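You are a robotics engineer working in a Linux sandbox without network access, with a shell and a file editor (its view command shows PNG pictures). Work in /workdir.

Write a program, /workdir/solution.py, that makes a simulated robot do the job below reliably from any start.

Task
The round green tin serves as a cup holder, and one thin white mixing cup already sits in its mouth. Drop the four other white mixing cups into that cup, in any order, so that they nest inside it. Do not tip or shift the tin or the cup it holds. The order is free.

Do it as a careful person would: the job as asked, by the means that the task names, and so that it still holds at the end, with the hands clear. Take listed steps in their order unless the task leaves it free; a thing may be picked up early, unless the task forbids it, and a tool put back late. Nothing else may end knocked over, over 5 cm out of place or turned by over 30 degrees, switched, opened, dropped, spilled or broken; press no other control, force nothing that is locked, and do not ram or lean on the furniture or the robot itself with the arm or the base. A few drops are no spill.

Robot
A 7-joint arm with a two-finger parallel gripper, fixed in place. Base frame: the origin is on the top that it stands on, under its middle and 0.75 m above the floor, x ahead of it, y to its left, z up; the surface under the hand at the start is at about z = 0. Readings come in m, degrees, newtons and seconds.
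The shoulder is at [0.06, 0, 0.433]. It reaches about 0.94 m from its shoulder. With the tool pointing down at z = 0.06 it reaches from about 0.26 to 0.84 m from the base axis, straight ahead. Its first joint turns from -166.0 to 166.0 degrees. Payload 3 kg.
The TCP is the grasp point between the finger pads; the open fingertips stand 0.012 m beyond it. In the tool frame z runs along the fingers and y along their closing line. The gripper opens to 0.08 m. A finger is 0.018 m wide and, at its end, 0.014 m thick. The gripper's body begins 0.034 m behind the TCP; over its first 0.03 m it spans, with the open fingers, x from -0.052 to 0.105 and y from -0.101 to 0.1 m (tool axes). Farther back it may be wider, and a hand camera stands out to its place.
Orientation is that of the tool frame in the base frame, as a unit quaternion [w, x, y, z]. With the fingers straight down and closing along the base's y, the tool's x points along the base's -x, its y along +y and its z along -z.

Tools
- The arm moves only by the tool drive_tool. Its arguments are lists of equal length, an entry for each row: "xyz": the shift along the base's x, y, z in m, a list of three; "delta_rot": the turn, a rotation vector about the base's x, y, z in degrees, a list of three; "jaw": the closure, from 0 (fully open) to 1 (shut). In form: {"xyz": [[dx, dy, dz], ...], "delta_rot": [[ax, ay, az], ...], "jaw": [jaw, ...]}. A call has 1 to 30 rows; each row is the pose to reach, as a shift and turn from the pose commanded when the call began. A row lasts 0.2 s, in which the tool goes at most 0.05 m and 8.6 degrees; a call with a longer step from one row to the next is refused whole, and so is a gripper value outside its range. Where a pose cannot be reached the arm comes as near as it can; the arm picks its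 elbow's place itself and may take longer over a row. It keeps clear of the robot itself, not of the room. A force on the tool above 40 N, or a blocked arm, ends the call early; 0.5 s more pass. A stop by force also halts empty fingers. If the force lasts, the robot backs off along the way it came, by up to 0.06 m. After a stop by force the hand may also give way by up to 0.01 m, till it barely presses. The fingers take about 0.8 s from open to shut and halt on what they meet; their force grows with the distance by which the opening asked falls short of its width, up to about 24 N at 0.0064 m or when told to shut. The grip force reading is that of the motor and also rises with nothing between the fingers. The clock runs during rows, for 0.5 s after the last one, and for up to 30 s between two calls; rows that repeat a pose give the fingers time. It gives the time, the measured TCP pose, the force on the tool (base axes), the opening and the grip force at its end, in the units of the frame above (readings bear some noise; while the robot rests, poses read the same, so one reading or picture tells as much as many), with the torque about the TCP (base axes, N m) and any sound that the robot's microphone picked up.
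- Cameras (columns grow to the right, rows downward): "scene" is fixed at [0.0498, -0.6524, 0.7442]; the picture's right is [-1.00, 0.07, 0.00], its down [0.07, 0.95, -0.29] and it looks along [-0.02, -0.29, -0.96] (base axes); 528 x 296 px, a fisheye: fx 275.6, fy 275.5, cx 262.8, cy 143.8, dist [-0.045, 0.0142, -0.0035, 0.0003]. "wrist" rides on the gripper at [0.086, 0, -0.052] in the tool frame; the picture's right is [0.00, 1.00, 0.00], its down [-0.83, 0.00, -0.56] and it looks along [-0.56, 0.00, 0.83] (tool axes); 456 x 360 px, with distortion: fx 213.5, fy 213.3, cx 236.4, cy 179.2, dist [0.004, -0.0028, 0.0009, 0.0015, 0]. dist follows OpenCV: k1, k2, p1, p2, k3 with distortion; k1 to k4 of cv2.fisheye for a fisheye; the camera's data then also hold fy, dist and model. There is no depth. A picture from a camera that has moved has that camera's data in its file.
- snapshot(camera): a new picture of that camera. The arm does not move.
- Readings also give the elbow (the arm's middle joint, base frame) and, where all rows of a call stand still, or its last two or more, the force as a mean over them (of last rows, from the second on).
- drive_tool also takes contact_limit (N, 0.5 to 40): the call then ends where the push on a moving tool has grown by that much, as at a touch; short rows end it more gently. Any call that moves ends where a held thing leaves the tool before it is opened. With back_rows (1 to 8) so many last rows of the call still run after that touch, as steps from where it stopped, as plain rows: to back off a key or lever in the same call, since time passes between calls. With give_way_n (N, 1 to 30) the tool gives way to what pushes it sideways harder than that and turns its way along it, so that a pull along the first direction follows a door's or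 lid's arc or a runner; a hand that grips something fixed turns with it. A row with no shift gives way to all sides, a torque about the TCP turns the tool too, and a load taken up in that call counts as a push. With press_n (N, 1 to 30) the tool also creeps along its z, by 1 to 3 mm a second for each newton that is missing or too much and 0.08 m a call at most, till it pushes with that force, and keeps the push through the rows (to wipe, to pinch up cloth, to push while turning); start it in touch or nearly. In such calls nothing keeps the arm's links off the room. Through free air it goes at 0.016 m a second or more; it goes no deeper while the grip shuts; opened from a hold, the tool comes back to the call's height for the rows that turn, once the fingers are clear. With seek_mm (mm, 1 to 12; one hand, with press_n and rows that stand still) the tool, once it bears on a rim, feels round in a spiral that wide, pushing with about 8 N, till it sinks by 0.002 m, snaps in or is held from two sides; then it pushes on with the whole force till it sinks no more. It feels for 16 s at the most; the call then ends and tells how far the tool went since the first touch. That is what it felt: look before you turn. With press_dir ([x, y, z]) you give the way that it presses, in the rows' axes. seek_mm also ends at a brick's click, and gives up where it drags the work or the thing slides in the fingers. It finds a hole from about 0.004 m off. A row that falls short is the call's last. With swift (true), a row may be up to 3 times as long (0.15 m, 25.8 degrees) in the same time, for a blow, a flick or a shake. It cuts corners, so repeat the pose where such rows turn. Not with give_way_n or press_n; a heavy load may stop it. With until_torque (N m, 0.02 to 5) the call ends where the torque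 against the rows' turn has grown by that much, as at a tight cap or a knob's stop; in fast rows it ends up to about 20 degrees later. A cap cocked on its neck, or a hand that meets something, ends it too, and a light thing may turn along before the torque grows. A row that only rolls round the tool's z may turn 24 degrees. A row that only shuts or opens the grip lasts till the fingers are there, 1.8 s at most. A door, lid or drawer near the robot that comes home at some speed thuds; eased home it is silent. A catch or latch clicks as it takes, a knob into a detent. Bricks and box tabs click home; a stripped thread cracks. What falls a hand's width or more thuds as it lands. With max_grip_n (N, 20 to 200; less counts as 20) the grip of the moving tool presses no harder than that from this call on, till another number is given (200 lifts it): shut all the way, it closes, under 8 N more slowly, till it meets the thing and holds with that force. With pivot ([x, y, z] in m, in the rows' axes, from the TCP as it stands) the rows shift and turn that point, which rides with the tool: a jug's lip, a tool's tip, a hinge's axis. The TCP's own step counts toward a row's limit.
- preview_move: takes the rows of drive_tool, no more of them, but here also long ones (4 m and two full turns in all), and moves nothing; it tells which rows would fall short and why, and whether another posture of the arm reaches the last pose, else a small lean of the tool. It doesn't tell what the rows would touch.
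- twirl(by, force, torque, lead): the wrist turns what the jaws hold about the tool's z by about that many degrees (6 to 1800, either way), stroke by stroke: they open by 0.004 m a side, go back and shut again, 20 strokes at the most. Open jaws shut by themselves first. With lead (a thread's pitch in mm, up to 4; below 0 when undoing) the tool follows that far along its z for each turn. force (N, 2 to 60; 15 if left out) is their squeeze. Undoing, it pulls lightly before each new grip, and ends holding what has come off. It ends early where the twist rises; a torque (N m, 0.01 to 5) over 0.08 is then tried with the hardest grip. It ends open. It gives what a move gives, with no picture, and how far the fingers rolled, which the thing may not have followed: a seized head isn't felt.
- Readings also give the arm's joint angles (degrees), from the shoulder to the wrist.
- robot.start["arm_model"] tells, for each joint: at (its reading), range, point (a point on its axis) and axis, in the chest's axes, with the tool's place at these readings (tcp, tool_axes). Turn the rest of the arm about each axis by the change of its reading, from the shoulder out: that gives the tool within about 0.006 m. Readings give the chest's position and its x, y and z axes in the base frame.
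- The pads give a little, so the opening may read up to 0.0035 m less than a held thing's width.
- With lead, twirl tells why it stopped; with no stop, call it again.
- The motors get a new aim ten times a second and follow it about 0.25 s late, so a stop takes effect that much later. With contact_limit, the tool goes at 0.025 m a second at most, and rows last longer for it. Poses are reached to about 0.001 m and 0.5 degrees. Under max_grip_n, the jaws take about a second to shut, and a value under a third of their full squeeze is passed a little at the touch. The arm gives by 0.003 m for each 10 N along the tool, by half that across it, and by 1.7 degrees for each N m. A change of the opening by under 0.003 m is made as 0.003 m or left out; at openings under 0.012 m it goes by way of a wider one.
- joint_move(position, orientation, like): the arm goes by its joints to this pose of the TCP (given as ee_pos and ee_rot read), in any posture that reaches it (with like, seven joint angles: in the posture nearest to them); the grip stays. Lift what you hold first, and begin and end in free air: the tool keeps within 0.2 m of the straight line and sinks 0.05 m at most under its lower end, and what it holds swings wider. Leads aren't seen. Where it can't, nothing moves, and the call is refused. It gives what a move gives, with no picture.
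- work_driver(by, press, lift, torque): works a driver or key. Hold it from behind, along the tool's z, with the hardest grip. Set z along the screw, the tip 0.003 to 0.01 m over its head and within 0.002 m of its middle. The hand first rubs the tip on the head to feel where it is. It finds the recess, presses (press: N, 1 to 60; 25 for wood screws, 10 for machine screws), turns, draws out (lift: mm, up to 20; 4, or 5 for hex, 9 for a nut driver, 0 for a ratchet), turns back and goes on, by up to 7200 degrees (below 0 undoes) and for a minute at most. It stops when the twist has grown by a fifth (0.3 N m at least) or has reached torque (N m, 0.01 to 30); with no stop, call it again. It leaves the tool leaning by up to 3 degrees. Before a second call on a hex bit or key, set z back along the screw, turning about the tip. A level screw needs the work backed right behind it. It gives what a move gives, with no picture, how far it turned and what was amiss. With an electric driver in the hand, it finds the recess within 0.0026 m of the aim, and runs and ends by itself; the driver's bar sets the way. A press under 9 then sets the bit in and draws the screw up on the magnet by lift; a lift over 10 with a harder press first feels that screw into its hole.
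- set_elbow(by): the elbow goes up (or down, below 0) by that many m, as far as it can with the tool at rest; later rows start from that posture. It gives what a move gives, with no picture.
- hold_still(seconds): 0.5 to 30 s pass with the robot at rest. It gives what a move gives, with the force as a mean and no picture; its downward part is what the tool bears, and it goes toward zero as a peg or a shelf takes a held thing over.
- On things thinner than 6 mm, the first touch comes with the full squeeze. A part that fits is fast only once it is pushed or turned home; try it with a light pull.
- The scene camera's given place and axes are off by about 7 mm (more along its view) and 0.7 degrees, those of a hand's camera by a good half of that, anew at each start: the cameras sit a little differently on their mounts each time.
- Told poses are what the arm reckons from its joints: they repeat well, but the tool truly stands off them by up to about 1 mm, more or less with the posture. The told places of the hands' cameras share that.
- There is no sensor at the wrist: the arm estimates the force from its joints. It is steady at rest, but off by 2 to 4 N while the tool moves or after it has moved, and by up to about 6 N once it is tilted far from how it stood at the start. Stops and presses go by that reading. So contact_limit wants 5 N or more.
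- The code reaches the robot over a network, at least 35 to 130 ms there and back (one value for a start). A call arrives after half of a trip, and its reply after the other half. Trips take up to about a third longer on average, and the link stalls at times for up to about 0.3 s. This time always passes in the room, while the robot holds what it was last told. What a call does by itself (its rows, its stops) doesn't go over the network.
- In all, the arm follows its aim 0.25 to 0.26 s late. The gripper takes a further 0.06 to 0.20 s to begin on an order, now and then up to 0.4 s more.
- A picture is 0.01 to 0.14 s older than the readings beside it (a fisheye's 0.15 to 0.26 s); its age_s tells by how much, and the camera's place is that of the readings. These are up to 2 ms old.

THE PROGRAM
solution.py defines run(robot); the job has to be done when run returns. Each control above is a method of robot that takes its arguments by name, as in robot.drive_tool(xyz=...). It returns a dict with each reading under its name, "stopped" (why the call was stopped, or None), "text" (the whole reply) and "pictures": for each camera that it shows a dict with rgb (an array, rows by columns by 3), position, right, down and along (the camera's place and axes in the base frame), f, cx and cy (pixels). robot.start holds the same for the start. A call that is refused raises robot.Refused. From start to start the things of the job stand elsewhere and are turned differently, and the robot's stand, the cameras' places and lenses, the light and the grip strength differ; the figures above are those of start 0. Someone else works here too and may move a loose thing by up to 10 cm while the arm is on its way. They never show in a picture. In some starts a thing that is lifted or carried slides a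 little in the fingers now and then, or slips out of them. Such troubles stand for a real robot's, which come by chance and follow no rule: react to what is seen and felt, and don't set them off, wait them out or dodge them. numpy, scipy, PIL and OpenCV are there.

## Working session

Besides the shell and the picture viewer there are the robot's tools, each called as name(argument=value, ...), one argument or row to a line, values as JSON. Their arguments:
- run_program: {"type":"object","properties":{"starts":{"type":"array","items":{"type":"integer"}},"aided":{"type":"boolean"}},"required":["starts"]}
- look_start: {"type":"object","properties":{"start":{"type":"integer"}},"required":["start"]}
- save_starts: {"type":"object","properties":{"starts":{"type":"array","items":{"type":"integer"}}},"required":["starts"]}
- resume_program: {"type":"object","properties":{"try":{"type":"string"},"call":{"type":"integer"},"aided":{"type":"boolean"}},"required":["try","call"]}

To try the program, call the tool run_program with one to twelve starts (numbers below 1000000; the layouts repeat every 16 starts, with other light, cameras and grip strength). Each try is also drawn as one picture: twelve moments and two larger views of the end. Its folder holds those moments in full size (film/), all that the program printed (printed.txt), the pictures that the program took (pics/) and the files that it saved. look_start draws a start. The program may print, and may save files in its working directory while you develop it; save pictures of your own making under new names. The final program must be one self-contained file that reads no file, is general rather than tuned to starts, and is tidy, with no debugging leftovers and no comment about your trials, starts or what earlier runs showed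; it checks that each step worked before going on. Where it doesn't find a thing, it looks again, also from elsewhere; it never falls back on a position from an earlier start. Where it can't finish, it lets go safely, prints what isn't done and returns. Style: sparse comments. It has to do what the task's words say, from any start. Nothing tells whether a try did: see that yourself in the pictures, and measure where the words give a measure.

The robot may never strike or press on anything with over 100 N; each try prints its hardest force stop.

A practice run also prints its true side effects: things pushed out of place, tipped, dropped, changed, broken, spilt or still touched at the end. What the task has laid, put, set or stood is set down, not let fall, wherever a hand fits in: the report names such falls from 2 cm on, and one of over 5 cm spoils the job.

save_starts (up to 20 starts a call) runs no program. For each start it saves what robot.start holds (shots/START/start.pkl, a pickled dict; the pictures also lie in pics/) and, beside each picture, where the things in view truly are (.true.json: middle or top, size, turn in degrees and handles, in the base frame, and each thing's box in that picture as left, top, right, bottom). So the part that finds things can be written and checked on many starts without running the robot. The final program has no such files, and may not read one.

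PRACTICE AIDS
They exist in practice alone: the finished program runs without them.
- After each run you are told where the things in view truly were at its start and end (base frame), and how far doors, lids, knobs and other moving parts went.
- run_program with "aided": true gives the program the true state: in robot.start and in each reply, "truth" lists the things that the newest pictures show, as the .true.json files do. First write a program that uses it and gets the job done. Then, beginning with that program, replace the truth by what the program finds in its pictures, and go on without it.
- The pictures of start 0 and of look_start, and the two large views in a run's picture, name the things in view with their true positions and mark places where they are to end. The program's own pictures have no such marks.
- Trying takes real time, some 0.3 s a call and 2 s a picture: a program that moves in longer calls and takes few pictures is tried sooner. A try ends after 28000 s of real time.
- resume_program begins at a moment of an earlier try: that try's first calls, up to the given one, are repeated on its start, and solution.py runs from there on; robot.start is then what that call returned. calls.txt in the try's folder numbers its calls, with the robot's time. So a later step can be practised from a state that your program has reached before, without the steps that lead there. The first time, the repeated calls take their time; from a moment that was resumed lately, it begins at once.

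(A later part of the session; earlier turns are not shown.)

```bash
cd /workdir && ls && cat build.sh && wc -l src/*.py && cat src/a_arm.py
```

```text
__pycache__
acc.py
base.py
build.sh
dev.py
e1.py
ev.py
ev2.py
geo.py
mont.py
mounts.pkl
mounts2.pkl
mounts3.pkl
pics
rows.pkl
runs
shots
show.py
solution.py
src
st.py
st2.py
start0
t.py
t2.py
t3.py
v
z.py
#!/bin/bash
cd /workdir
if [ "$1" = final ]; then cat src/a_arm.py src/b_eye.py src/c_plan.py src/d_job.py | grep -v 'LOG(' > solution.py
else cat src/a_arm.py src/b_eye.py src/c_plan.py src/d_job.py src/z_log.py > solution.py; fi
python -m py_compile solution.py && wc -l solution.py
  148 src/a_arm.py
  371 src/b_eye.py
  112 src/c_plan.py
  278 src/d_job.py
   55 src/e2.py
   10 src/e3.py
   40 src/e4.py
   41 src/e5.py
   15 src/z_log.py
 1070 total
"""Nest four mixing cups in the cup that sits in the green tin.

The wrist camera finds the cups by their edges. Each cup is pinched by its wall,
measured in the hand, lowered into the stack and let go just above its seat.
"""
import itertools
from collections import namedtuple

import cv2
import numpy as np
from scipy.optimize import least_squares
from scipy.spatial.transform import Rotation

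# Sizes in m, angles in degrees. A cup's place is the middle of its rim.
RIM_R, FOOT_R, CUP_H, WALL_LEAN = 0.041, 0.029, 0.046, 14.5
TIN_R, TIN_H, HOLDER_Z, NEST_STEP = 0.039, 0.119, 0.140, 0.0055
LOOSE_CUPS = 4
Cup = namedtuple("Cup", "rim axis")

SHOULDER = np.array([0.06, 0.0, 0.433])
PLATE = np.array([[-0.21, -0.131, 0.066], [0.147, 0.222, 0.101]])
OPENING = 0.08
UP = np.array([0.0, 0.0, 1.0])
DOWN = np.diag([-1.0, 1.0, -1.0])


def unit(v):
    return v / np.maximum(np.linalg.norm(v, axis=-1, keepdims=True), 1e-12)


def turn(vector):
    return Rotation.from_rotvec(np.array(vector, float), degrees=True).as_matrix()


def turn_of(matrix):
    return Rotation.from_matrix(matrix).as_rotvec(degrees=True)


def heading(degrees):
    a = np.radians(degrees)
    return np.stack([np.cos(a), np.sin(a), 0 * a], -1)


def angle(a, b):
    return np.degrees(np.arccos(np.clip(np.dot(unit(a), unit(b)), -1, 1)))


def swing(a, b):
    """The shortest turn that takes direction a to direction b."""
    return turn(unit(np.cross(a, b)) * angle(a, b))


def gap(a, b):
    return float(np.hypot(a[0] - b[0], a[1] - b[1]))


def bearing(p):
    return float(np.degrees(np.arctan2(p[1] - SHOULDER[1], p[0] - SHOULDER[0])))


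def box_points(x, y, z, spacing=0.012):
    axes = [np.linspace(a, b, int(np.ceil((b - a) / spacing)) + 1) for a, b in (x, y, z)]
    points = np.stack(np.meshgrid(*axes), -1).reshape(-1, 3)
    low, high = np.array([x, y, z]).T
    return points[(np.isclose(points, low) | np.isclose(points, high)).any(1)]


def to_polar(p, R):
    """Bearing, radius, height, roll of the wrist and lean of a tool pose."""
    lean = swing(-UP, R[:, 2])
    flat = lean.T @ R @ DOWN
    b = bearing(p)
    roll = (np.degrees(np.arctan2(flat[1, 0], flat[0, 0])) - b + 135) % 360 - 135
    return np.array([b, gap(p, SHOULDER), p[2], roll, *(turn(-b * UP) @ turn_of(lean))[:2]])


def from_polar(q):
    b, radius, z, roll, lean_x, lean_y = q
    p = np.array([*(SHOULDER + radius * heading(b))[:2], z])
    return p, turn(b * UP) @ turn([lean_x, lean_y, 0]) @ turn(roll * UP) @ DOWN


class Trouble(Exception):
    """A step did not work."""


class Arm:
    def __init__(self, robot):
        self.robot = robot
        self.reading = robot.start
        self.p, self.R = self.measured()
        self.jaw = 0.0

    def measured(self):
        w, x, y, z = self.reading["ee_rot"]
        return np.array(self.reading["ee_pos"], float), Rotation.from_quat([x, y, z, w]).as_matrix()

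    def rows(self, poses):
        return dict(xyz=[(p - self.p).tolist() for p, _ in poses],
                    delta_rot=[turn_of(R @ self.R.T).tolist() for _, R in poses],
                    jaw=[self.jaw] * len(poses))

    def follow(self, poses, **options):
        """Drive through the poses; tells whether the last one was reached."""
        for i in range(0, len(poses), 21):
            part = poses[i:i + 21]
            self.reading = self.robot.drive_tool(**self.rows(part), **options)
            self.p, self.R = part[-1]
            p, R = self.measured()
            LOG('drive', p.round(4), to_polar(p, R)[3:].round(), 'err', (1000 * (p - self.p)).round(1), np.linalg.norm(turn_of(R @ self.R.T)).round(1), 'F', self.reading['contact_force'], 'w', self.reading['width'], self.reading['stopped'] or '', np.round(self.reading['joint angles']).astype(int), self.reading['time_s'])
            if (self.reading["stopped"] or np.linalg.norm(p - self.p) > 0.004
                    or np.linalg.norm(turn_of(R @ self.R.T)) > 2.5):
                self.p, self.R = p, R
                return False
        return True

    @staticmethod
    def pace(pose_at, step):
        """Poses along pose_at(0..1), eased at both ends and within the limits of a row."""
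        for n in itertools.count(2):
            s = np.linspace(0, 1, n + 1)
            poses = [pose_at(t) for t in 0.4 * s + 0.6 * (0.5 - 0.5 * np.cos(np.pi * s))]
            if all(np.linalg.norm(b[0] - a[0]) <= step and np.linalg.norm(turn_of(b[1] @ a[1].T)) <= 8
                   for a, b in zip(poses, poses[1:])):
                return poses[1:] + poses[-1:]

    def line(self, p, R=None, step=0.04, **options):
        p0, R0 = self.p, self.R
        spin = np.zeros(3) if R is None else turn_of(R @ R0.T)
        return self.follow(self.pace(lambda t: (p0 + t * (p - p0), turn(t * spin) @ R0), step), **options)

    def arc(self, p, R, step=0.045):
        """Go round the shoulder's axis, turning the wrist the way that its range allows."""
        a, b = to_polar(self.p, self.R), to_polar(p, R)
        return self.follow(self.pace(lambda t: from_polar(a + t * (b - a)), step))

    def grip(self, opening):
        self.jaw = float(np.clip(1 - opening / OPENING, 0, 1))
        self.follow([(self.p, self.R)])
        return self.reading["width"]

    def can_reach(self, poses):
        try:
            reply = self.robot.preview_move(**self.rows(poses))
        except self.robot.Refused:
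            return False
        LOG('preview', reply['text'])
        return "would fall short" not in reply or str(reply["would fall short"]).startswith("no")
```

```bash
cd /workdir && cat src/b_eye.py
```

```text
# Circles on a cup as (radius, height over the rim).
EDGES = {"mouth": (0.0391, 0.0), "lip": (0.0411, -0.0005), "hem": (0.0402, -0.0045),
         "floor": (0.0286, -0.0452), "foot": (FOOT_R, -0.0455)}
# Whether the picture mostly gets brighter (1) or darker (-1) across an edge, going outward.
BRIGHTER = {"mouth": 1, "lip": -1, "floor": 1}
WORTH = {"mouth": 1.0, "lip": 0.7, "hem": 0.2, "floor": 1.5, "foot": 1.0, "side": 1.0}
FAINT, SURE = 0.5, 0.6
MOUNT_SPREAD = np.array([0.004, 0.004, 0.006, 0.5, 0.5, 0.5])
ROUND = heading(np.arange(0, 360, 5.0))


def cup_axes(axis):
    x, y, z = axis
    k = 1 / max(1 + z, 1e-9)
    return np.array([[1 - k * x * x, -k * x * y, x], [-k * x * y, 1 - k * y * y, y], [-x, -y, z]])


def cup_hull(rim, axis):
    ring = ROUND[::3] @ cup_axes(axis).T
    return np.vstack([rim + RIM_R * ring, rim - 0.005 * axis + RIM_R * ring, rim - CUP_H * axis + FOOT_R * ring])


class View:
    """A picture of the wrist camera. `mount` corrects the camera's told place and axes."""

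    def __init__(self, picture, tool, opening, mount):
        self.rgb = picture["rgb"]
        self.lens = picture
        self.tool = tool
        u, _, vt = np.linalg.svd(np.column_stack([picture[k] for k in ("right", "down", "along")]))
        self.told = np.array(picture["position"], float), u @ vt
        self.set_mount(mount)
        self.log = np.log(self.rgb.astype(np.float32) + 20)
        smooth = cv2.GaussianBlur(self.log, (0, 0), 0.7)
        self.grad = np.stack([cv2.Sobel(smooth, cv2.CV_32F, *d, scale=1 / 8) for d in ((1, 0), (0, 1))])
        grey = self.rgb.mean(2)
        lit = (grey > 90) & (grey < 250)
        slopes = np.sqrt((self.grad ** 2).sum(0).mean(2))
        self.noise = float(np.percentile(slopes[lit], 35)) if lit.sum() > 500 else 0.01
        self.clear = np.zeros(grey.shape, np.uint8)
        self.clear[2:-20, 2:-2] = 1
        p, R = tool
        for side in (1, -1):
            for x, y, z in (((-0.012, 0.012), (-0.002, 0.017), (-0.012, 0.015)),
                            ((-0.013, 0.013), (0.002, 0.03), (-0.04, -0.004))):
                corners = np.array(list(itertools.product(x, side * (np.array(y) + opening / 2), z)))
                self.hide(p + corners @ R.T)

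    def set_mount(self, mount):
        self.p = self.told[0] + self.told[1] @ mount[:3]
        self.R = self.told[1] @ turn(mount[3:])

    def project(self, points):
        d = (points - self.p) @ self.R
        depth = np.maximum(d[..., 2], 1e-3)
        x, y = np.clip(d[..., 0] / depth, -2, 2), np.clip(d[..., 1] / depth, -2, 2)
        k1, k2, p1, p2, k3 = self.lens["dist"]
        r = x * x + y * y
        radial = 1 + r * (k1 + r * (k2 + r * k3))
        u = x * radial + 2 * p1 * x * y + p2 * (r + 2 * x * x)
        v = y * radial + 2 * p2 * x * y + p1 * (r + 2 * y * y)
        return np.stack([self.lens["f"] * u + self.lens["cx"], self.lens["fy"] * v + self.lens["cy"]], -1)

    def outline(self, points, margin=0):
        mask = np.zeros(self.clear.shape, np.uint8)
        hull = cv2.convexHull(np.round(self.project(points)).astype(np.int32))
        cv2.fillConvexPoly(mask, hull, 1)
        if margin:
            cv2.polylines(mask, [hull], True, 1, 2 * margin)
        return mask

    def hide(self, points, margin=1):
        self.clear[self.outline(points, margin) > 0] = 0

    @staticmethod
    def sample(image, pixels, mode=cv2.INTER_LINEAR):
        flat = pixels.astype(np.float32).reshape(len(pixels), -1, 2)
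        return cv2.remap(image, flat, None, mode).reshape(pixels.shape[:-1] + image.shape[2:])

    def sees(self, pixels):
        return self.sample(self.clear, pixels, cv2.INTER_NEAREST) > 0

    def edge_profiles(self, pixels, normals, names, steps):
        """How much of an edge (0 to 1) lies across each normal, at these steps along it."""
        at = pixels[:, None] + steps[:, None] * normals[:, None]
        gx, gy = (self.sample(g, at) for g in self.grad)
        nx, ny = normals[:, 0, None, None], normals[:, 1, None, None]
        slope = gx * nx + gy * ny
        across = (slope ** 2).mean(-1)
        along = ((gy * nx - gx * ny) ** 2).mean(-1)
        expected = np.array([BRIGHTER.get(name, 0) for name in names])[:, None] * slope.mean(-1) >= 0
        seen = self.sees(at) * np.where(expected, 1.0, 0.5)
        return across / (across + 6 * along + (2.5 * self.noise) ** 2) * seen, np.sqrt(across) * seen

    def rim_map(self, z, centre, reach, cell=0.0015):
        """For a grid of places at height z, how well a level rim there agrees with the picture."""
        n = int((reach + RIM_R) / cell) + 4
        ticks = cell * np.arange(-n, n + 1)
        grid = np.stack([*np.meshgrid(centre[0] + ticks, centre[1] + ticks), np.full((2 * n + 1,) * 2, z)], -1)
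        pixels = self.project(grid)
        seen = self.sees(pixels).astype(np.float32)
        gu, gv = (self.sample(g, pixels) for g in self.grad)
        power = (gu ** 2 + gv ** 2).mean(-1)
        (uy, ux), (vy, vx) = (np.gradient(pixels[..., i].astype(np.float32)) for i in (0, 1))
        gx, gy = gu * ux[..., None] + gv * vx[..., None], gu * uy[..., None] + gv * vy[..., None]
        weight = seen * power / (power + (2.5 * self.noise) ** 2) / ((gx ** 2 + gy ** 2).mean(-1) + 1e-12)
        k = int(RIM_R / cell) + 4
        x, y = np.meshgrid(*[cell * np.arange(-k, k + 1)] * 2)
        ring = np.exp(-0.5 * ((np.hypot(x, y) - RIM_R + 0.001) / 0.0014) ** 2)
        ring /= ring.sum()
        a = 2 * np.arctan2(y, x)

        def gather(field, kernel):
            return cv2.filter2D(field.astype(np.float32), -1, kernel, borderType=cv2.BORDER_CONSTANT)

        agree = (gather(weight * (gx ** 2 - gy ** 2).mean(-1), ring * np.cos(a))
                 + gather(weight * (2 * gx * gy).mean(-1), ring * np.sin(a)))
        near = np.hypot(*np.meshgrid(ticks, ticks)) <= reach
        return grid, near * agree / np.maximum(gather(seen, ring), 0.7)

    def rim_guesses(self, z, centre, reach, count):
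        grid, score = self.rim_map(z, centre, reach)
        peaks = (score >= cv2.dilate(score, np.ones((9, 9), np.uint8))) & (score > 0.2)
        order = np.argsort(-score[peaks])[:count]
        return list(grid[peaks][order])


def cup_edges(view, rim, axis, stacked):
    """Points and tangents, in the cup's own axes, of the edges that the camera can see, by name."""
    eye = (view.p - rim) @ cup_axes(axis)
    tangents = ROUND[:, [1, 0, 2]] * [-1, 1, 0]
    slope = (RIM_R - 0.0015 - FOOT_R) / CUP_H
    edges = {}
    for name, (radius, z) in EDGES.items():
        points = radius * ROUND + z * UP
        ray = eye - points
        at_rim = np.hypot(*(points + ray * (-z / ray[:, 2:]))[:, :2].T) if eye[2] > 0.005 else np.full(len(ray), 1.0)
        facing = (unit(ray) * (ROUND - slope * UP)).sum(1)
        shown = {"mouth": np.full(len(ray), eye[2] > 0.005),
                 "lip": np.full(len(ray), eye[2] > 0.005),
                 "hem": (facing > 0.05) & (not stacked),
                 "floor": at_rim < RIM_R - 0.005,
                 "foot": (facing > 0.05) & (at_rim > RIM_R + 0.003) & (not stacked)}[name]
        edges[name] = points[shown], tangents[shown]
    lean = slope * (eye[2] + (RIM_R - 0.0015) / slope) / max(np.hypot(*eye[:2]), 1e-6)
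    if abs(lean) < 0.9 and not stacked:
        out = heading(np.degrees(np.arctan2(eye[1], eye[0]) + np.array([1, -1]) * np.arccos(lean)))
        depth = np.linspace(0.016, CUP_H - 0.003, 8)[:, None, None]
        points = (RIM_R - 0.0015 - slope * depth) * out - depth * UP
        edges["side"] = points.reshape(-1, 3), np.tile(unit(slope * out + UP), (8, 1))
    return edges


def trace(view, rim, axis, stacked):
    """The visible edge points of a cup: in its own axes, as pixels, their normals and their names."""
    edges = cup_edges(view, rim, axis, stacked)
    points, tangents = (np.vstack([e[i] for e in edges.values()]) for i in (0, 1))
    names = np.concatenate([[name] * len(e[0]) for name, e in edges.items()])
    axes = cup_axes(axis)
    pixels = view.project(rim + points @ axes.T)
    along = unit(view.project(rim + (points + 1e-4 * tangents) @ axes.T) - pixels)
    seen = view.sees(pixels) if len(pixels) else np.zeros(0, bool)
    return points[seen], pixels[seen], (along[:, ::-1] * [-1, 1])[seen], names[seen]


def fit_edges(scene, spread, widths):
    """Move a model onto the edges of its pictures.

    scene(x) lists (view, rim, axis, stacked) for the unknowns x, which start at zero and are
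    expected within `spread`. `widths` are the shrinking search widths in pixels.
    """
    spread = np.diag(spread)[:, np.flatnonzero(spread)]
    x = np.zeros(spread.shape[1])
    for width in widths:
        traces = [trace(*item) for item in scene(spread @ x)]
        steps = np.linspace(-2.5, 2.5, 21) * max(width, 1.0)
        if sum(len(t[0]) for t in traces) < 12:
            break

        def offsets(x):
            return np.concatenate([((view.project(rim + points @ cup_axes(axis).T) - pixels) * normals).sum(1)
                                   for (view, rim, axis, _), (points, pixels, normals, _)
                                   in zip(scene(spread @ x), traces)])

        found = [item[0].edge_profiles(*t[1:], steps) for item, t in zip(scene(spread @ x), traces) if len(t[0])]
        edge, contrast = (np.vstack([f[i] for f in found]) for i in (0, 1))
        pull = edge * (contrast / (contrast.max(1, keepdims=True) + 1e-9)) ** (1.0 if width < 2 else 0.3)
        slopes = np.column_stack([offsets(x + 0.01 * e) / 0.01 for e in np.eye(len(x))])
        change = np.zeros(len(x))
        for _ in range(6):
            near = pull * np.exp(-0.5 * ((steps - (slopes @ change)[:, None]) / width) ** 2)
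            aim = (near @ steps) / (near.sum(1) + 1e-9)
            weight = near.max(1) / width ** 2
            change = np.linalg.solve((slopes.T * weight) @ slopes + np.eye(len(x)), (slopes.T * weight) @ aim - x)
        x += change
    scene(spread @ x)
    return spread @ x


def support(view, rim, axis, stacked):
    """How well (0 to 1) the picture shows this cup's edges, and what share of its rim is in sight."""
    _, pixels, normals, names = trace(view, rim, axis, stacked)
    share = float((names == "mouth").sum()) / len(ROUND)
    if share < 0.2:
        return 0.0, share
    edge = view.edge_profiles(pixels, normals, names, np.array([-0.7, 0.0, 0.7]))[0].max(1)
    return float(np.average(edge, weights=[WORTH[name] for name in names])), share


def tipped(axis, lean):
    return turn(cup_axes(axis) @ [*lean, 0]) @ axis


def fit_cup(views, rim, axis, stacked, spread, widths):
    """Fit one cup to the pictures; `spread` is for x, y, z and lean. Gives (score, rim, axis)."""
    x = fit_edges(lambda x: [(view, rim + x[:3], tipped(axis, x[3:]), stacked) for view in views],
                  [*spread, spread[3]], widths)
    rim, axis = rim + x[:3], tipped(axis, x[3:])
    scores, shares = np.array([support(view, rim, axis, stacked) for view in views]).T
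    weights = shares ** 2 * (shares > 0.3) / [np.linalg.norm(rim - view.p) for view in views]
    if not weights.any():
        return 0.0, rim, axis
    return float(np.average(scores, weights=weights)) * min(1.0, 0.5 + shares.max()), rim, axis


def best(fits):
    return max(fits, key=lambda fit: fit[0], default=(0.0, None, None))


def tin_hull(rim):
    return np.vstack([rim * [1, 1, 0] + TIN_R * ROUND, rim * [1, 1, 0] + TIN_H * UP + TIN_R * ROUND, rim + RIM_R * ROUND])


def shows_green(view, rim):
    """Whether green shows under this rim. The tin is glossy, so it need not from every side."""
    cup = view.outline(cup_hull(rim, UP), 3)
    body = view.rgb[(view.outline(tin_hull(rim)) & view.clear & (1 - cup)) > 0]
    if len(body) < 50 or not (cup & view.clear).any():
        return False
    r, g, b = ((body + 5.0) / (np.median(view.rgb[(cup & view.clear) > 0], 0) + 5)).T
    return ((g > 1.1 * r) & (g > 1.05 * b)).mean() > 0.1


def find_stack(view, around, reach):
    """The best (score, rim, axis) of a cup at the tin's height."""
    guesses = [guess for dz in (-0.014, 0, 0.014) for guess in view.rim_guesses(around[2] + dz, around, reach, 3)]
    fits = [fit_cup([view], guess, UP, True, (0.004, 0.004, 0.006, 0), (2, 1.4, 1, 1)) for guess in guesses]
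    return best(fit for fit in fits if abs(fit[1][2] - around[2]) < 0.035 and looks_white(view, *fit[1:]))


def looks_white(view, rim, axis):
    inside = view.rgb[(view.outline(cup_hull(rim, axis)) & view.clear) > 0]
    if len(inside) < 20:
        return True
    colour = np.median(inside, 0)
    return colour.min() > 0.12 * np.percentile(view.rgb, 90) and colour.max() < 2.6 * colour.min()


def find_cups(views, around, reach, stack):
    """Upright cups on the bench as (score, rim), the surest first."""
    guesses = []
    for view in views:
        for guess in view.rim_guesses(CUP_H, around, reach, 10 if reach > 0.2 else 5):
            if all(gap(guess, other) > 0.004 for other in guesses) and looks_white(view, guess, UP):
                guesses.append(guess)
    fits = [fit_cup(views, guess, UP, False, (0.004, 0.004, 0.002, 0), (2, 1.4, 1)) for guess in guesses]
    cups = []
    for score, rim, _ in sorted(fits, key=lambda fit: -fit[0]):
        if score > FAINT and all(gap(rim, other) > 1.75 * RIM_R for other in [stack] + [cup[1] for cup in cups]):
            cups.append((score, np.array([*rim[:2], CUP_H])))
    return cups


def find_held(view, held):
    """The best (score, rim, axis) of a cup in the fingers, in tool axes; `held` is how it was last."""
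    p, R = view.tool

    def slid(shift, pitch):
        about = turn([0, pitch, 0])
        return p + R @ (about @ held[0] + shift * UP), R @ about @ held[1]

    def fit(start):
        return fit_cup([view], *start, False, (0.003, 0.003, 0.003, 4), (6, 4, 3, 2, 1.4, 1, 1))

    fits = [fit(slid(shift, 0)) for shift in (0, 0.004)]
    if best(fits)[0] < SURE:
        fits += [fit(slid(shift, pitch)) for shift in (0, 0.005, 0.01) for pitch in range(-48, 49, 8)]
    fits = [(score, R.T @ (rim - p), R.T @ axis) for score, rim, axis in fits]
    return best(fit for fit in fits if is_pinched(*fit[1:]))


def is_pinched(rim, axis):
    """Whether a cup (in tool axes) has its wall between the finger pads."""
    pad = 0.006 * UP - rim
    depth = -pad @ axis
    radius = np.linalg.norm(pad + depth * axis)
    return -0.008 < depth < 0.03 and abs(radius - (RIM_R - 0.002 - 0.25 * depth)) < 0.005


def calibrate(views, apparent, stack):
    """The camera's mount and the stack's place, from where the stack appears in several pictures."""
    seen = [(rim - view.p) @ view.R for view, rim in zip(views, apparent)]

    def misses(x):
        for view in views:
            view.set_mount(x[:6] * MOUNT_SPREAD)
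        rim = stack + 0.01 * np.array([*x[6:], 0])
        errors = [((rim - view.p) @ view.R - at) / [0.0007, 0.0007, 0.002] for view, at in zip(views, seen)]
        return np.concatenate([*errors, x[:6]])

    solution = least_squares(misses, np.zeros(8))
    if np.abs(solution.fun).max() > 5:
        return None
    return refine(views, solution.x[:6] * MOUNT_SPREAD, stack + 0.01 * np.array([*solution.x[6:], 0]), [])


def refine(views, mount, stack, cups):
    """Fit the camera's mount, the stack and the cups to all pictures at once."""
    def scene(x):
        for view in views:
            view.set_mount(mount + x[:6])
        places = [rim + [*shift, 0] for rim, shift in zip([stack] + cups, x[6:].reshape(-1, 2))]
        return [(view, rim, UP, i == 0) for view in views for i, rim in enumerate(places)]

    x = fit_edges(scene, [*(0.3 * MOUNT_SPREAD)] + [0.002] * 2 * (1 + len(cups)), (2, 1.4, 1, 1, 1))
    return mount + x[:6], stack + [*x[6:8], 0]


class Clutter:
    """How high other things may stand, carved from pictures in which bare bench or floor shows."""
    CELL, REACH = 0.01, 1.15

    def __init__(self, views, stack):
        ticks = np.arange(-self.REACH, self.REACH, self.CELL)
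        ground = np.stack([*np.meshgrid(ticks, ticks, indexing="ij"), np.zeros((len(ticks),) * 2)], -1)
        masks = [self.bare(view, stack) for view in views]
        standing = np.ones(ground.shape[:2], bool)
        self.height = np.zeros(ground.shape[:2], np.float32)
        for z in np.arange(0.0, 0.17, 0.015):
            seen = np.zeros_like(standing)
            for view, bare in zip(views, masks):
                pixels = view.project(ground + z * UP)
                visible = view.sees(pixels)
                standing &= ~(visible & (view.sample(bare, pixels, cv2.INTER_NEAREST) > 0))
                seen |= visible
            standing &= seen | (z > 0)
            self.height[standing] = z + 0.01
        self.height = cv2.dilate(self.height, np.ones((3, 3), np.uint8))

    @staticmethod
    def bare(view, stack):
        def disc(size):
            return cv2.getStructuringElement(cv2.MORPH_ELLIPSE, (size, size))

        colour = cv2.GaussianBlur(view.rgb, (0, 0), 1.5).astype(float) + 5
        grey = colour.mean(2)
        bright = grey >= np.percentile(grey, 80)
        tint = colour / np.median(colour[bright], 0)
        bench = (tint.mean(2) > 0.4) & (tint.max(2) < 1.3 * tint.min(2))
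        smooth = np.hypot(*np.gradient(grey)) < 1.5
        floor = cv2.morphologyEx((smooth & ~bench).astype(np.uint8), cv2.MORPH_OPEN, disc(35))
        other = ~bench & (cv2.dilate(floor, disc(7)) == 0) & (view.outline(tin_hull(stack), 3) == 0)
        other = cv2.morphologyEx(other.astype(np.uint8), cv2.MORPH_OPEN, disc(7))
        return 1 - cv2.morphologyEx(other, cv2.MORPH_CLOSE, disc(15))

    def clearance(self, points):
        i, j = np.clip(np.round((points[:, :2] + self.REACH) / self.CELL).astype(int), 0, len(self.height) - 1).T
        over = self.height[i, j] > 0
        return float((points[:, 2] - self.height[i, j])[over].min(initial=1.0))
```

```bash
cd /workdir && cat src/c_plan.py && cat src/d_job.py && cat src/z_log.py
```

```text
HAND = np.vstack([box_points((-0.045, 0.034), (-0.101, 0.101), (-0.11, -0.034)),
                  box_points((-0.052, 0.105), (-0.025, 0.025), (-0.09, -0.034)),
                  box_points((-0.06, 0.06), (-0.06, 0.06), (-0.24, -0.11), 0.02),
                  box_points((-0.009, 0.009), (-0.034, 0.034), (-0.034, 0.012))])
FINGERTIPS = np.array([[0.009, 0, 0.012], [-0.009, 0, 0.012]])
PINCH_DEPTH = 0.0095
PINCH_OPENING = 0.034
TRAVEL_Z = 0.245


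def plate_offset(points):
    return points - np.clip(points, *PLATE)


def clearance(points, posts):
    """Least distance of points from the robot's plate and from posts (x, y, top) of a cup's width."""
    least = np.linalg.norm(plate_offset(points), axis=1).min()
    for post in posts:
        side = np.hypot(*(points[:, :2] - post[:2]).T) - RIM_R
        above = points[:, 2] - post[2]
        outside = np.hypot(np.maximum(side, 0), np.maximum(above, 0))
        least = min(least, np.where(outside > 0, outside, np.maximum(side, above)).min())
    return float(least)


def posture(p, R):
    """How far the arm must stretch, and how much its wrist bends, with the elbow up."""
    hub = p - 0.2104 * R[:, 2]
    out = forearm = heading(bearing(hub))
    for _ in range(4):
        wrist = hub - 0.088 * unit(forearm - R[:, 2] * (forearm @ R[:, 2]))
        stretch = np.linalg.norm(wrist - SHOULDER)
        along = unit(wrist - SHOULDER)
        dip = np.arccos(np.clip((stretch ** 2 + 0.3928 ** 2 - 0.3266 ** 2) / (2 * stretch * 0.3928), -1, 1))
        forearm = along * np.cos(dip) - unit(UP - along * along[2]) * np.sin(dip)
    return stretch, angle(forearm, R[:, 2]) * (1 if (hub - wrist) @ out > 0 else -1)


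def excess(amount, scale):
    return (max(0, amount) / scale) ** 2


class Pinch:
    """A way to take a cup by its wall: from which side, and how the hand is turned.

    `pitch` turns the hand in the wall's plane; `lean` tips it outward, and the cup follows as the fingers shut.
    """

    def __init__(self, cup, side, flip, pitch, lean):
        out = cup_axes(cup.axis) @ heading(side)
        tangent = np.cross(cup.axis, out)
        wall = turn(WALL_LEAN * tangent)
        z, y = wall @ -cup.axis, flip * wall @ out
        seated = turn(pitch * y) @ np.column_stack([np.cross(y, z), y, z])
        self.R = turn(lean * tangent) @ seated
        offset = (RIM_R - 0.002) * out + (PINCH_DEPTH - (FINGERTIPS @ seated.T @ z).max()) * z
        self.held = Cup(seated.T @ -offset, seated.T @ cup.axis)
        self.p = cup.rim + offset
        self.cost = abs(pitch) / 20 + lean / 10 + excess(abs(pitch) - 20, 20) + excess(lean - 14, 7)
        self.top = None
        self.free = self.way_out(cup.rim)
        self.args = (side, flip, pitch, lean)  # LOG(

    def way_out(self, rim):
        """The first shift with the cup: just off the bench, and out from under the plate."""
        if rim[2] > PLATE[1, 2]:
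            return 0.04 * UP
        away = unit(plate_offset(self.p) * [1, 1, 0])
        for shift in np.arange(0, 0.1, 0.005):
            if np.hypot(*plate_offset(rim + shift * away)[:2]) > RIM_R + 0.012:
                break
        return shift * away + (0.002 if shift > 0.015 else 0.012) * UP

    def judge(self, posts, clutter):
        roll = to_polar(self.p, self.R)[3]
        stretch, bend = posture(self.p, self.R)
        if not -80 < roll < 170 or stretch > 0.722:
            return False
        hand = self.p + HAND @ self.R.T
        room = min(clearance(hand, posts), hand[:, 2].min())
        self.room = room  # LOG(
        self.cost += (abs(roll - 20) / 150 + excess(0.035 - room, 0.012) + excess(0.012 - room, 0.004)
                      + excess(stretch - 0.69, 0.012) + excess(25 - bend, 12)
                      + min(2, max(0, 0.02 - clutter.clearance(hand)) / 0.02))
        return room > 0.003

    def choose_way_up(self, posts):
        """The point at travel height through which the hand comes and goes."""
        load = np.vstack([HAND, cup_hull(*self.held)]) @ self.R.T
        start = self.p + self.free
        least = np.inf
        for shift in [0 * UP] + [r * heading(a) for r in (0.03, 0.06, 0.1, 0.14) for a in range(0, 360, 45)]:
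            top = np.array([*(start + shift)[:2], max(TRAVEL_Z, start[2] + 0.03)])
            stretch, bend = posture(top, self.R)
            room = min(clearance(start + t * (top - start) + load, posts) for t in (0.1, 0.25, 0.4, 0.55, 0.7))
            cost = (np.linalg.norm(shift) / 0.1 + excess(0.02 - room, 0.008) + excess(0.26 - stretch, 0.015)
                    + excess(25 - bend, 12) + excess(stretch - 0.62, 0.03))
            if cost < least:
                least, self.top = cost, top
        self.cost += 0.5 * least


def rank_pinches(cup, posts, clutter):
    leans = (0, 7, 14, 21) if cup.axis[2] > 0.99 else (0,)
    ways = itertools.product(range(0, 360, 15), (1, -1), (0, -20, 20, -40, 40), leans)
    pinches = [pinch for pinch in (Pinch(cup, *way) for way in ways) if pinch.judge(posts, clutter)]
    pinches = sorted(pinches, key=lambda pinch: pinch.cost)[:16]
    for pinch in pinches:
        pinch.choose_way_up(posts)
    return sorted(pinches, key=lambda pinch: pinch.cost)


# Poses as (radius, height, roll, lean_x, lean_y), at any bearing.
SEARCH_POSE = (0.34, 0.36, 0, 0, 8)
SURVEY_POSES = ((0.33, 0.31, 0, 0, 25), (0.48, 0.32, 0, 0, 12), (0.66, 0.26, 0, 0, 0))
# Looks at the stack as (distance, roll, lean).
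STACK_LOOKS = ((0.24, -55, 10), (0.17, 10, 0), (0.22, 110, 0))
CAMERA, CAMERA_AXIS = np.array([0.086, 0, -0.052]), np.array([-0.56, 0, 0.83])
FINGERTIPS = np.array([[0.009, 0, 0.012], [-0.009, 0, 0.012]])
RELEASE_OPENING = 0.022
ENTRY_HEIGHT = 0.033


def aim(target, distance, roll, lean):
    R = from_polar([bearing(target), 0, 0, roll, 0, 0])[1] @ turn([0, lean, 0])
    return target - R @ (CAMERA + distance * CAMERA_AXIS), R


class Job:
    def __init__(self, robot):
        self.robot, self.arm = robot, Arm(robot)
        self.mount = np.zeros(6)
        self.stack = None
        self.stack_views = []
        self.cups = []
        self.clutter = None
        self.held = None
        self.pinch = None
        self.nested = 0

    def look(self):
        reply = self.robot.snapshot(camera="wrist")
        KEEP(self, reply)  # LOG(
        return View(reply["pictures"]["wrist"], self.arm.measured(), self.arm.reading["width"], self.mount)

    def travel(self, p, R):
        if not self.arm.arc(p, R) and self.arm.reading["stopped"] and not self.arm.arc(p, R, step=0.02):
            raise Trouble("the arm's way is blocked")

    def look_from(self, p, R):
        self.travel(p, R)
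        view = self.look()
        if self.held:
            self.hide_held(view)
        return view

    def hide_held(self, view):
        p, R = view.tool
        view.hide(cup_hull(p + R @ self.held[0], R @ self.held[1]), 3)

    def stack_candidates(self, height):
        """Look round the robot, first to the side where the bench is, for a cup's rim at this height."""
        first, side = bearing(self.arm.p if self.stack is None else self.stack), 1
        for offset in (0, 35, -35, 70, -70, 0, 18, -18, 52, -52, 105, -105, 140, -140):
            b = first + side * offset
            if abs(b) > 160:
                continue
            view = self.look_from(*from_polar([b, *SEARCH_POSE]))
            if not offset:
                left, right = np.array_split(view.rgb, 2, axis=1)
                side = 1 if right.mean() > left.mean() else -1
            score, rim, _ = find_stack(view, SHOULDER * [1, 1, 0] + 0.42 * heading(b) + height * UP, 0.24)
            LOG('search', b, score, rim)
            if score > FAINT:
                yield view.p + (rim - view.p) * (height - view.p[2]) / (rim[2] - view.p[2])

    def find_tin(self):
        """Find the tin with its cup, and use it to find how the camera sits on the hand."""
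        for guess in self.stack_candidates(HOLDER_Z):
            views, rims = [], []
            for pose in STACK_LOOKS:
                views.append(self.look_from(*aim(guess, *pose)))
                score, rim, _ = find_stack(views[-1], guess, 0.05)
                LOG('calib', score, rim)
                if score < FAINT:
                    break
                rims.append(rim)
            if len(rims) == len(STACK_LOOKS) and any(map(shows_green, views, rims)):
                found = calibrate(views, rims, guess)
                if found:
                    self.mount, self.stack = found
                    self.stack_views = views
                    LOG('tin', self.mount, self.stack)
                    return
        raise Trouble("the tin with its cup was not found")

    def measure_stack(self, guess):
        """The (score, rim, axis) of the top cup near this place, from two sides."""
        views = [self.look_from(*aim(guess, *pose)) for pose in STACK_LOOKS[1:]]
        starts = [guess + dz * UP for dz in np.arange(-0.006, 0.013, 0.003)]
        fit = best(fit_cup(views, rim, UP, True, (0.0015, 0.0015, 0.003, 2), (2, 1.4, 1, 1)) for rim in starts)
        if fit[0] < SURE:
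            starts = [find_stack(view, guess, 0.05)[1] for view in views]
            fit = best([fit] + [fit_cup(views, rim, UP, True, (0.004, 0.004, 0.006, 8), (4, 3, 2, 1.4, 1, 1))
                                for rim in starts if rim is not None])
        LOG('measure', fit)
        return fit

    def find_stack_again(self):
        for guess in self.stack_candidates(self.stack[2]):
            fit = self.measure_stack(guess)
            if fit[0] > FAINT:
                return fit
        raise Trouble("the tin is no longer to be found")

    def survey(self):
        """Find the loose cups; look farther round while some are missing."""
        views, found = [], []
        middle = bearing(self.stack)
        for offset in (0, 28, -28):
            for pose in SURVEY_POSES[:2 if offset else 3]:
                views.append(self.look_from(*from_polar([middle + offset, *pose])))
                views[-1].hide(tin_hull(self.stack), 2)
            found = find_cups(views, SHOULDER * [1, 1, 0] + 0.5 * heading(middle), 0.5, self.stack)
            LOG('survey', found)
            if len(found) >= LOOSE_CUPS - self.nested:
                break
        self.cups = [rim for _, rim in found[:LOOSE_CUPS - self.nested]]
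        if self.stack_views and self.cups:
            self.mount, self.stack = refine(self.stack_views + views, self.mount, self.stack, self.cups)
            self.stack_views = []
            LOG('refined', self.mount, self.stack)
        self.clutter = Clutter(views, self.stack)

    def confirm(self, rim):
        """The cup's exact place, or None if it or a neighbour is not where it was."""
        view = self.look()
        view.hide(tin_hull(self.stack), 2)
        score, seen, _ = fit_cup([view], rim, UP, False, (0.004, 0.004, 0.001, 0), (4, 3, 2, 1.4, 1, 1))
        strangers = [cup for sure, cup in find_cups([view], rim, 0.15, self.stack)
                     if sure > SURE and all(gap(cup, known) > 0.02 for known in self.cups)]
        LOG('confirm', score, seen, strangers)
        if score > FAINT and gap(seen, rim) < 0.012 and not strangers:
            return np.array([*seen[:2], CUP_H])
        return None

    def plan_pinch(self):
        for rim in sorted(self.cups, key=lambda cup: gap(cup, self.stack)):
            posts = [self.stack] + [cup for cup in self.cups if cup is not rim]
            for pinch in rank_pinches(rim, posts, self.clutter):
                LOG('pinch', rim, pinch.args, pinch.cost, pinch.room)
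                if self.arm.can_reach([(pinch.top, pinch.R), (pinch.p, pinch.R)]):
                    return rim, pinch
        raise Trouble("no cup is in reach" if self.cups else "no loose cup was found")

    def check_hold(self, view):
        score, *held = find_held(view, self.held)
        LOG('held', score, held)
        if score <= FAINT or np.linalg.norm(held[0] - self.held[0]) > 0.004: print('SLID', round(score, 2), held and held[0] is not None and (held[0] - self.held[0]).round(3), sys._getframe(1).f_code.co_name)  # LOG(
        self.held = held if score > FAINT else None
        return self.held is not None

    def pick(self):
        """Take a cup by its wall and lift it to travel height; tells whether it is in the hand."""
        arm = self.arm
        planned, pinch = self.plan_pinch()
        arm.jaw = 1 - PINCH_OPENING / OPENING
        self.travel(pinch.top, pinch.R)
        near = pinch.p - 0.03 * pinch.R[:, 2]
        rim = planned
        for stop in (near + 0.4 * (pinch.top - near), near):
            rim = self.confirm(rim) if arm.line(stop + rim - planned, pinch.R) else None
            if rim is None:
                break
        else:
            grasp = pinch.p + rim - planned
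            if arm.line(near + rim - planned) and arm.line(grasp, contact_limit=8):
                arm.grip(0)
                self.held, self.pinch = pinch.held, pinch
                arm.line(grasp + pinch.free, step=0.015)
                if not self.check_hold(self.look()):
                    arm.line(grasp + 0.002 * UP, step=0.015, contact_limit=8)
                    arm.grip(PINCH_OPENING)
            if not self.held:
                arm.line(near + rim - planned)
        arm.line(pinch.top, pinch.R)
        self.cups = [cup for cup in self.cups if cup is not planned]
        return self.held is not None

    def release_pose(self, stack):
        """Where the held cup hangs upright in the stack, with the fingertips just clear of its rim."""
        rim, axis = self.held
        R = from_polar([bearing(stack), 0, 0, 0, 0, 0])[1]
        R = swing(R @ axis, UP) @ R
        height = max(0.021, ((rim - FINGERTIPS) @ R[2]).max() + 0.0065)
        return stack + height * UP - R @ rim, R

    def sight(self):
        """Measure the held cup and the stack in one picture. Gives the release pose, or None if either is gone."""
        view = self.look()
        if not self.check_hold(view):
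            return None
        self.hide_held(view)
        score, rim, _ = fit_cup([view], self.stack, UP, True, (0.002, 0.002, 0.0005, 0), (2, 1.4, 1, 1))
        LOG('sight', score, rim - self.stack)
        if score < FAINT or gap(rim, self.stack) > 0.005:
            return None
        return self.release_pose((rim + self.stack) / 2)

    def place(self):
        """Lower the held cup into the stack and let go; tells whether it got that far."""
        arm = self.arm
        for _ in range(4):
            p, R = self.release_pose(self.stack)
            self.travel(np.array([*p[:2], TRAVEL_Z + 0.01]), R)
            pose = self.sight()
            for _ in range(4):
                if pose is None:
                    break
                p, R = pose
                arm.line(p + ENTRY_HEIGHT * UP, R)
                pose = self.sight()
                if pose and gap(pose[0], p) < 0.002 and angle(R @ self.held[1], UP) < 4:
                    arm.line(pose[0] + ENTRY_HEIGHT * UP, pose[1])
                    if arm.line(pose[0], contact_limit=6):
                        self.let_go()
                        return True
                    break
            arm.line(np.array([*arm.p[:2], TRAVEL_Z + 0.01]))
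            if not self.held:
                return False
            self.stack[:2] = self.find_stack_again()[1][:2]
        raise Trouble("the cup could not be lined up with the stack")

    def let_go(self):
        arm = self.arm
        arm.grip(RELEASE_OPENING)
        self.held = None
        arm.line(arm.p - 0.035 * arm.R[:, 2])
        arm.line(np.array([*arm.p[:2], TRAVEL_Z]))

    def check_stack(self):
        """Count the cup that was let go, if the stack has grown by one step and is level."""
        self.arm.jaw = 0.0
        score, rim, axis = self.measure_stack(self.stack)
        if score < FAINT:
            score, rim, axis = self.find_stack_again()
        rise = rim[2] - self.stack[2]
        LOG('rise', rise, angle(axis, UP), rim - self.stack)
        if rise > 0.013 or angle(axis, UP) > 8:
            raise Trouble("the top cup sits crooked")
        if gap(rim, self.stack) > 0.003:
            self.stack[:2] = rim[:2]
        if rise < 0.0025:
            return False
        self.stack[2] = rim[2]
        self.nested += 1
        return True

    def work(self):
        self.find_tin()
        for _ in range(16):
            if not self.cups:
                self.survey()
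            if not (self.pick() and self.place() and self.check_stack()):
                print('RETRY', self.arm.reading['time_s'])  # LOG(
                self.arm.grip(OPENING)
                self.cups = []
            if self.nested == LOOSE_CUPS:
                return
        raise Trouble("too many tries failed")

    def stand_clear(self):
        arm = self.arm
        arm.line(np.array([*arm.p[:2], max(arm.p[2], TRAVEL_Z)]))
        arm.arc(*from_polar([bearing(arm.p), *SEARCH_POSE]))


def run(robot):
    job = Job(robot)
    try:
        job.work()
        print("Done: all four cups are nested in the tin's cup.")
    except (Trouble, robot.Refused) as trouble:
        print(f"Not done: {LOOSE_CUPS - job.nested} of the {LOOSE_CUPS} cups are not nested; {trouble}.")
    finally:  # LOG(
        SAVE()  # LOG(
    job.stand_clear()

import pickle, sys, builtins
_F=open('log.txt','w'); _L=[]
np.set_printoptions(precision=4,suppress=True,linewidth=200)
def LOG(*a): builtins.print(*[round(float(x),4) if isinstance(x,float) else x for x in a],file=_F,flush=True)
def KEEP(job,reply):
    f=sys._getframe(2); tag=f.f_code.co_name
    if tag=='look_from':
        f=f.f_back
        while f.f_code.co_name.startswith('<'): f=f.f_back
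        tag=f.f_code.co_name
    L=dict(pictures={'wrist':reply['pictures']['wrist']},truth=reply.get('truth',[]),tag=tag,pose=job.arm.measured(),width=job.arm.reading['width'],mount=job.mount.copy(),held=job.held,stack=None if job.stack is None else job.stack.copy(),time=job.arm.reading['time_s'])
    LOG('PIC',len(_L),tag,[(t['centre'],t.get('tilt')) for t in L['truth'] if t['name']=='mixing cup'])
    _L.append(L)
def SAVE(): pickle.dump(_L,open('log.pkl','wb'))
```

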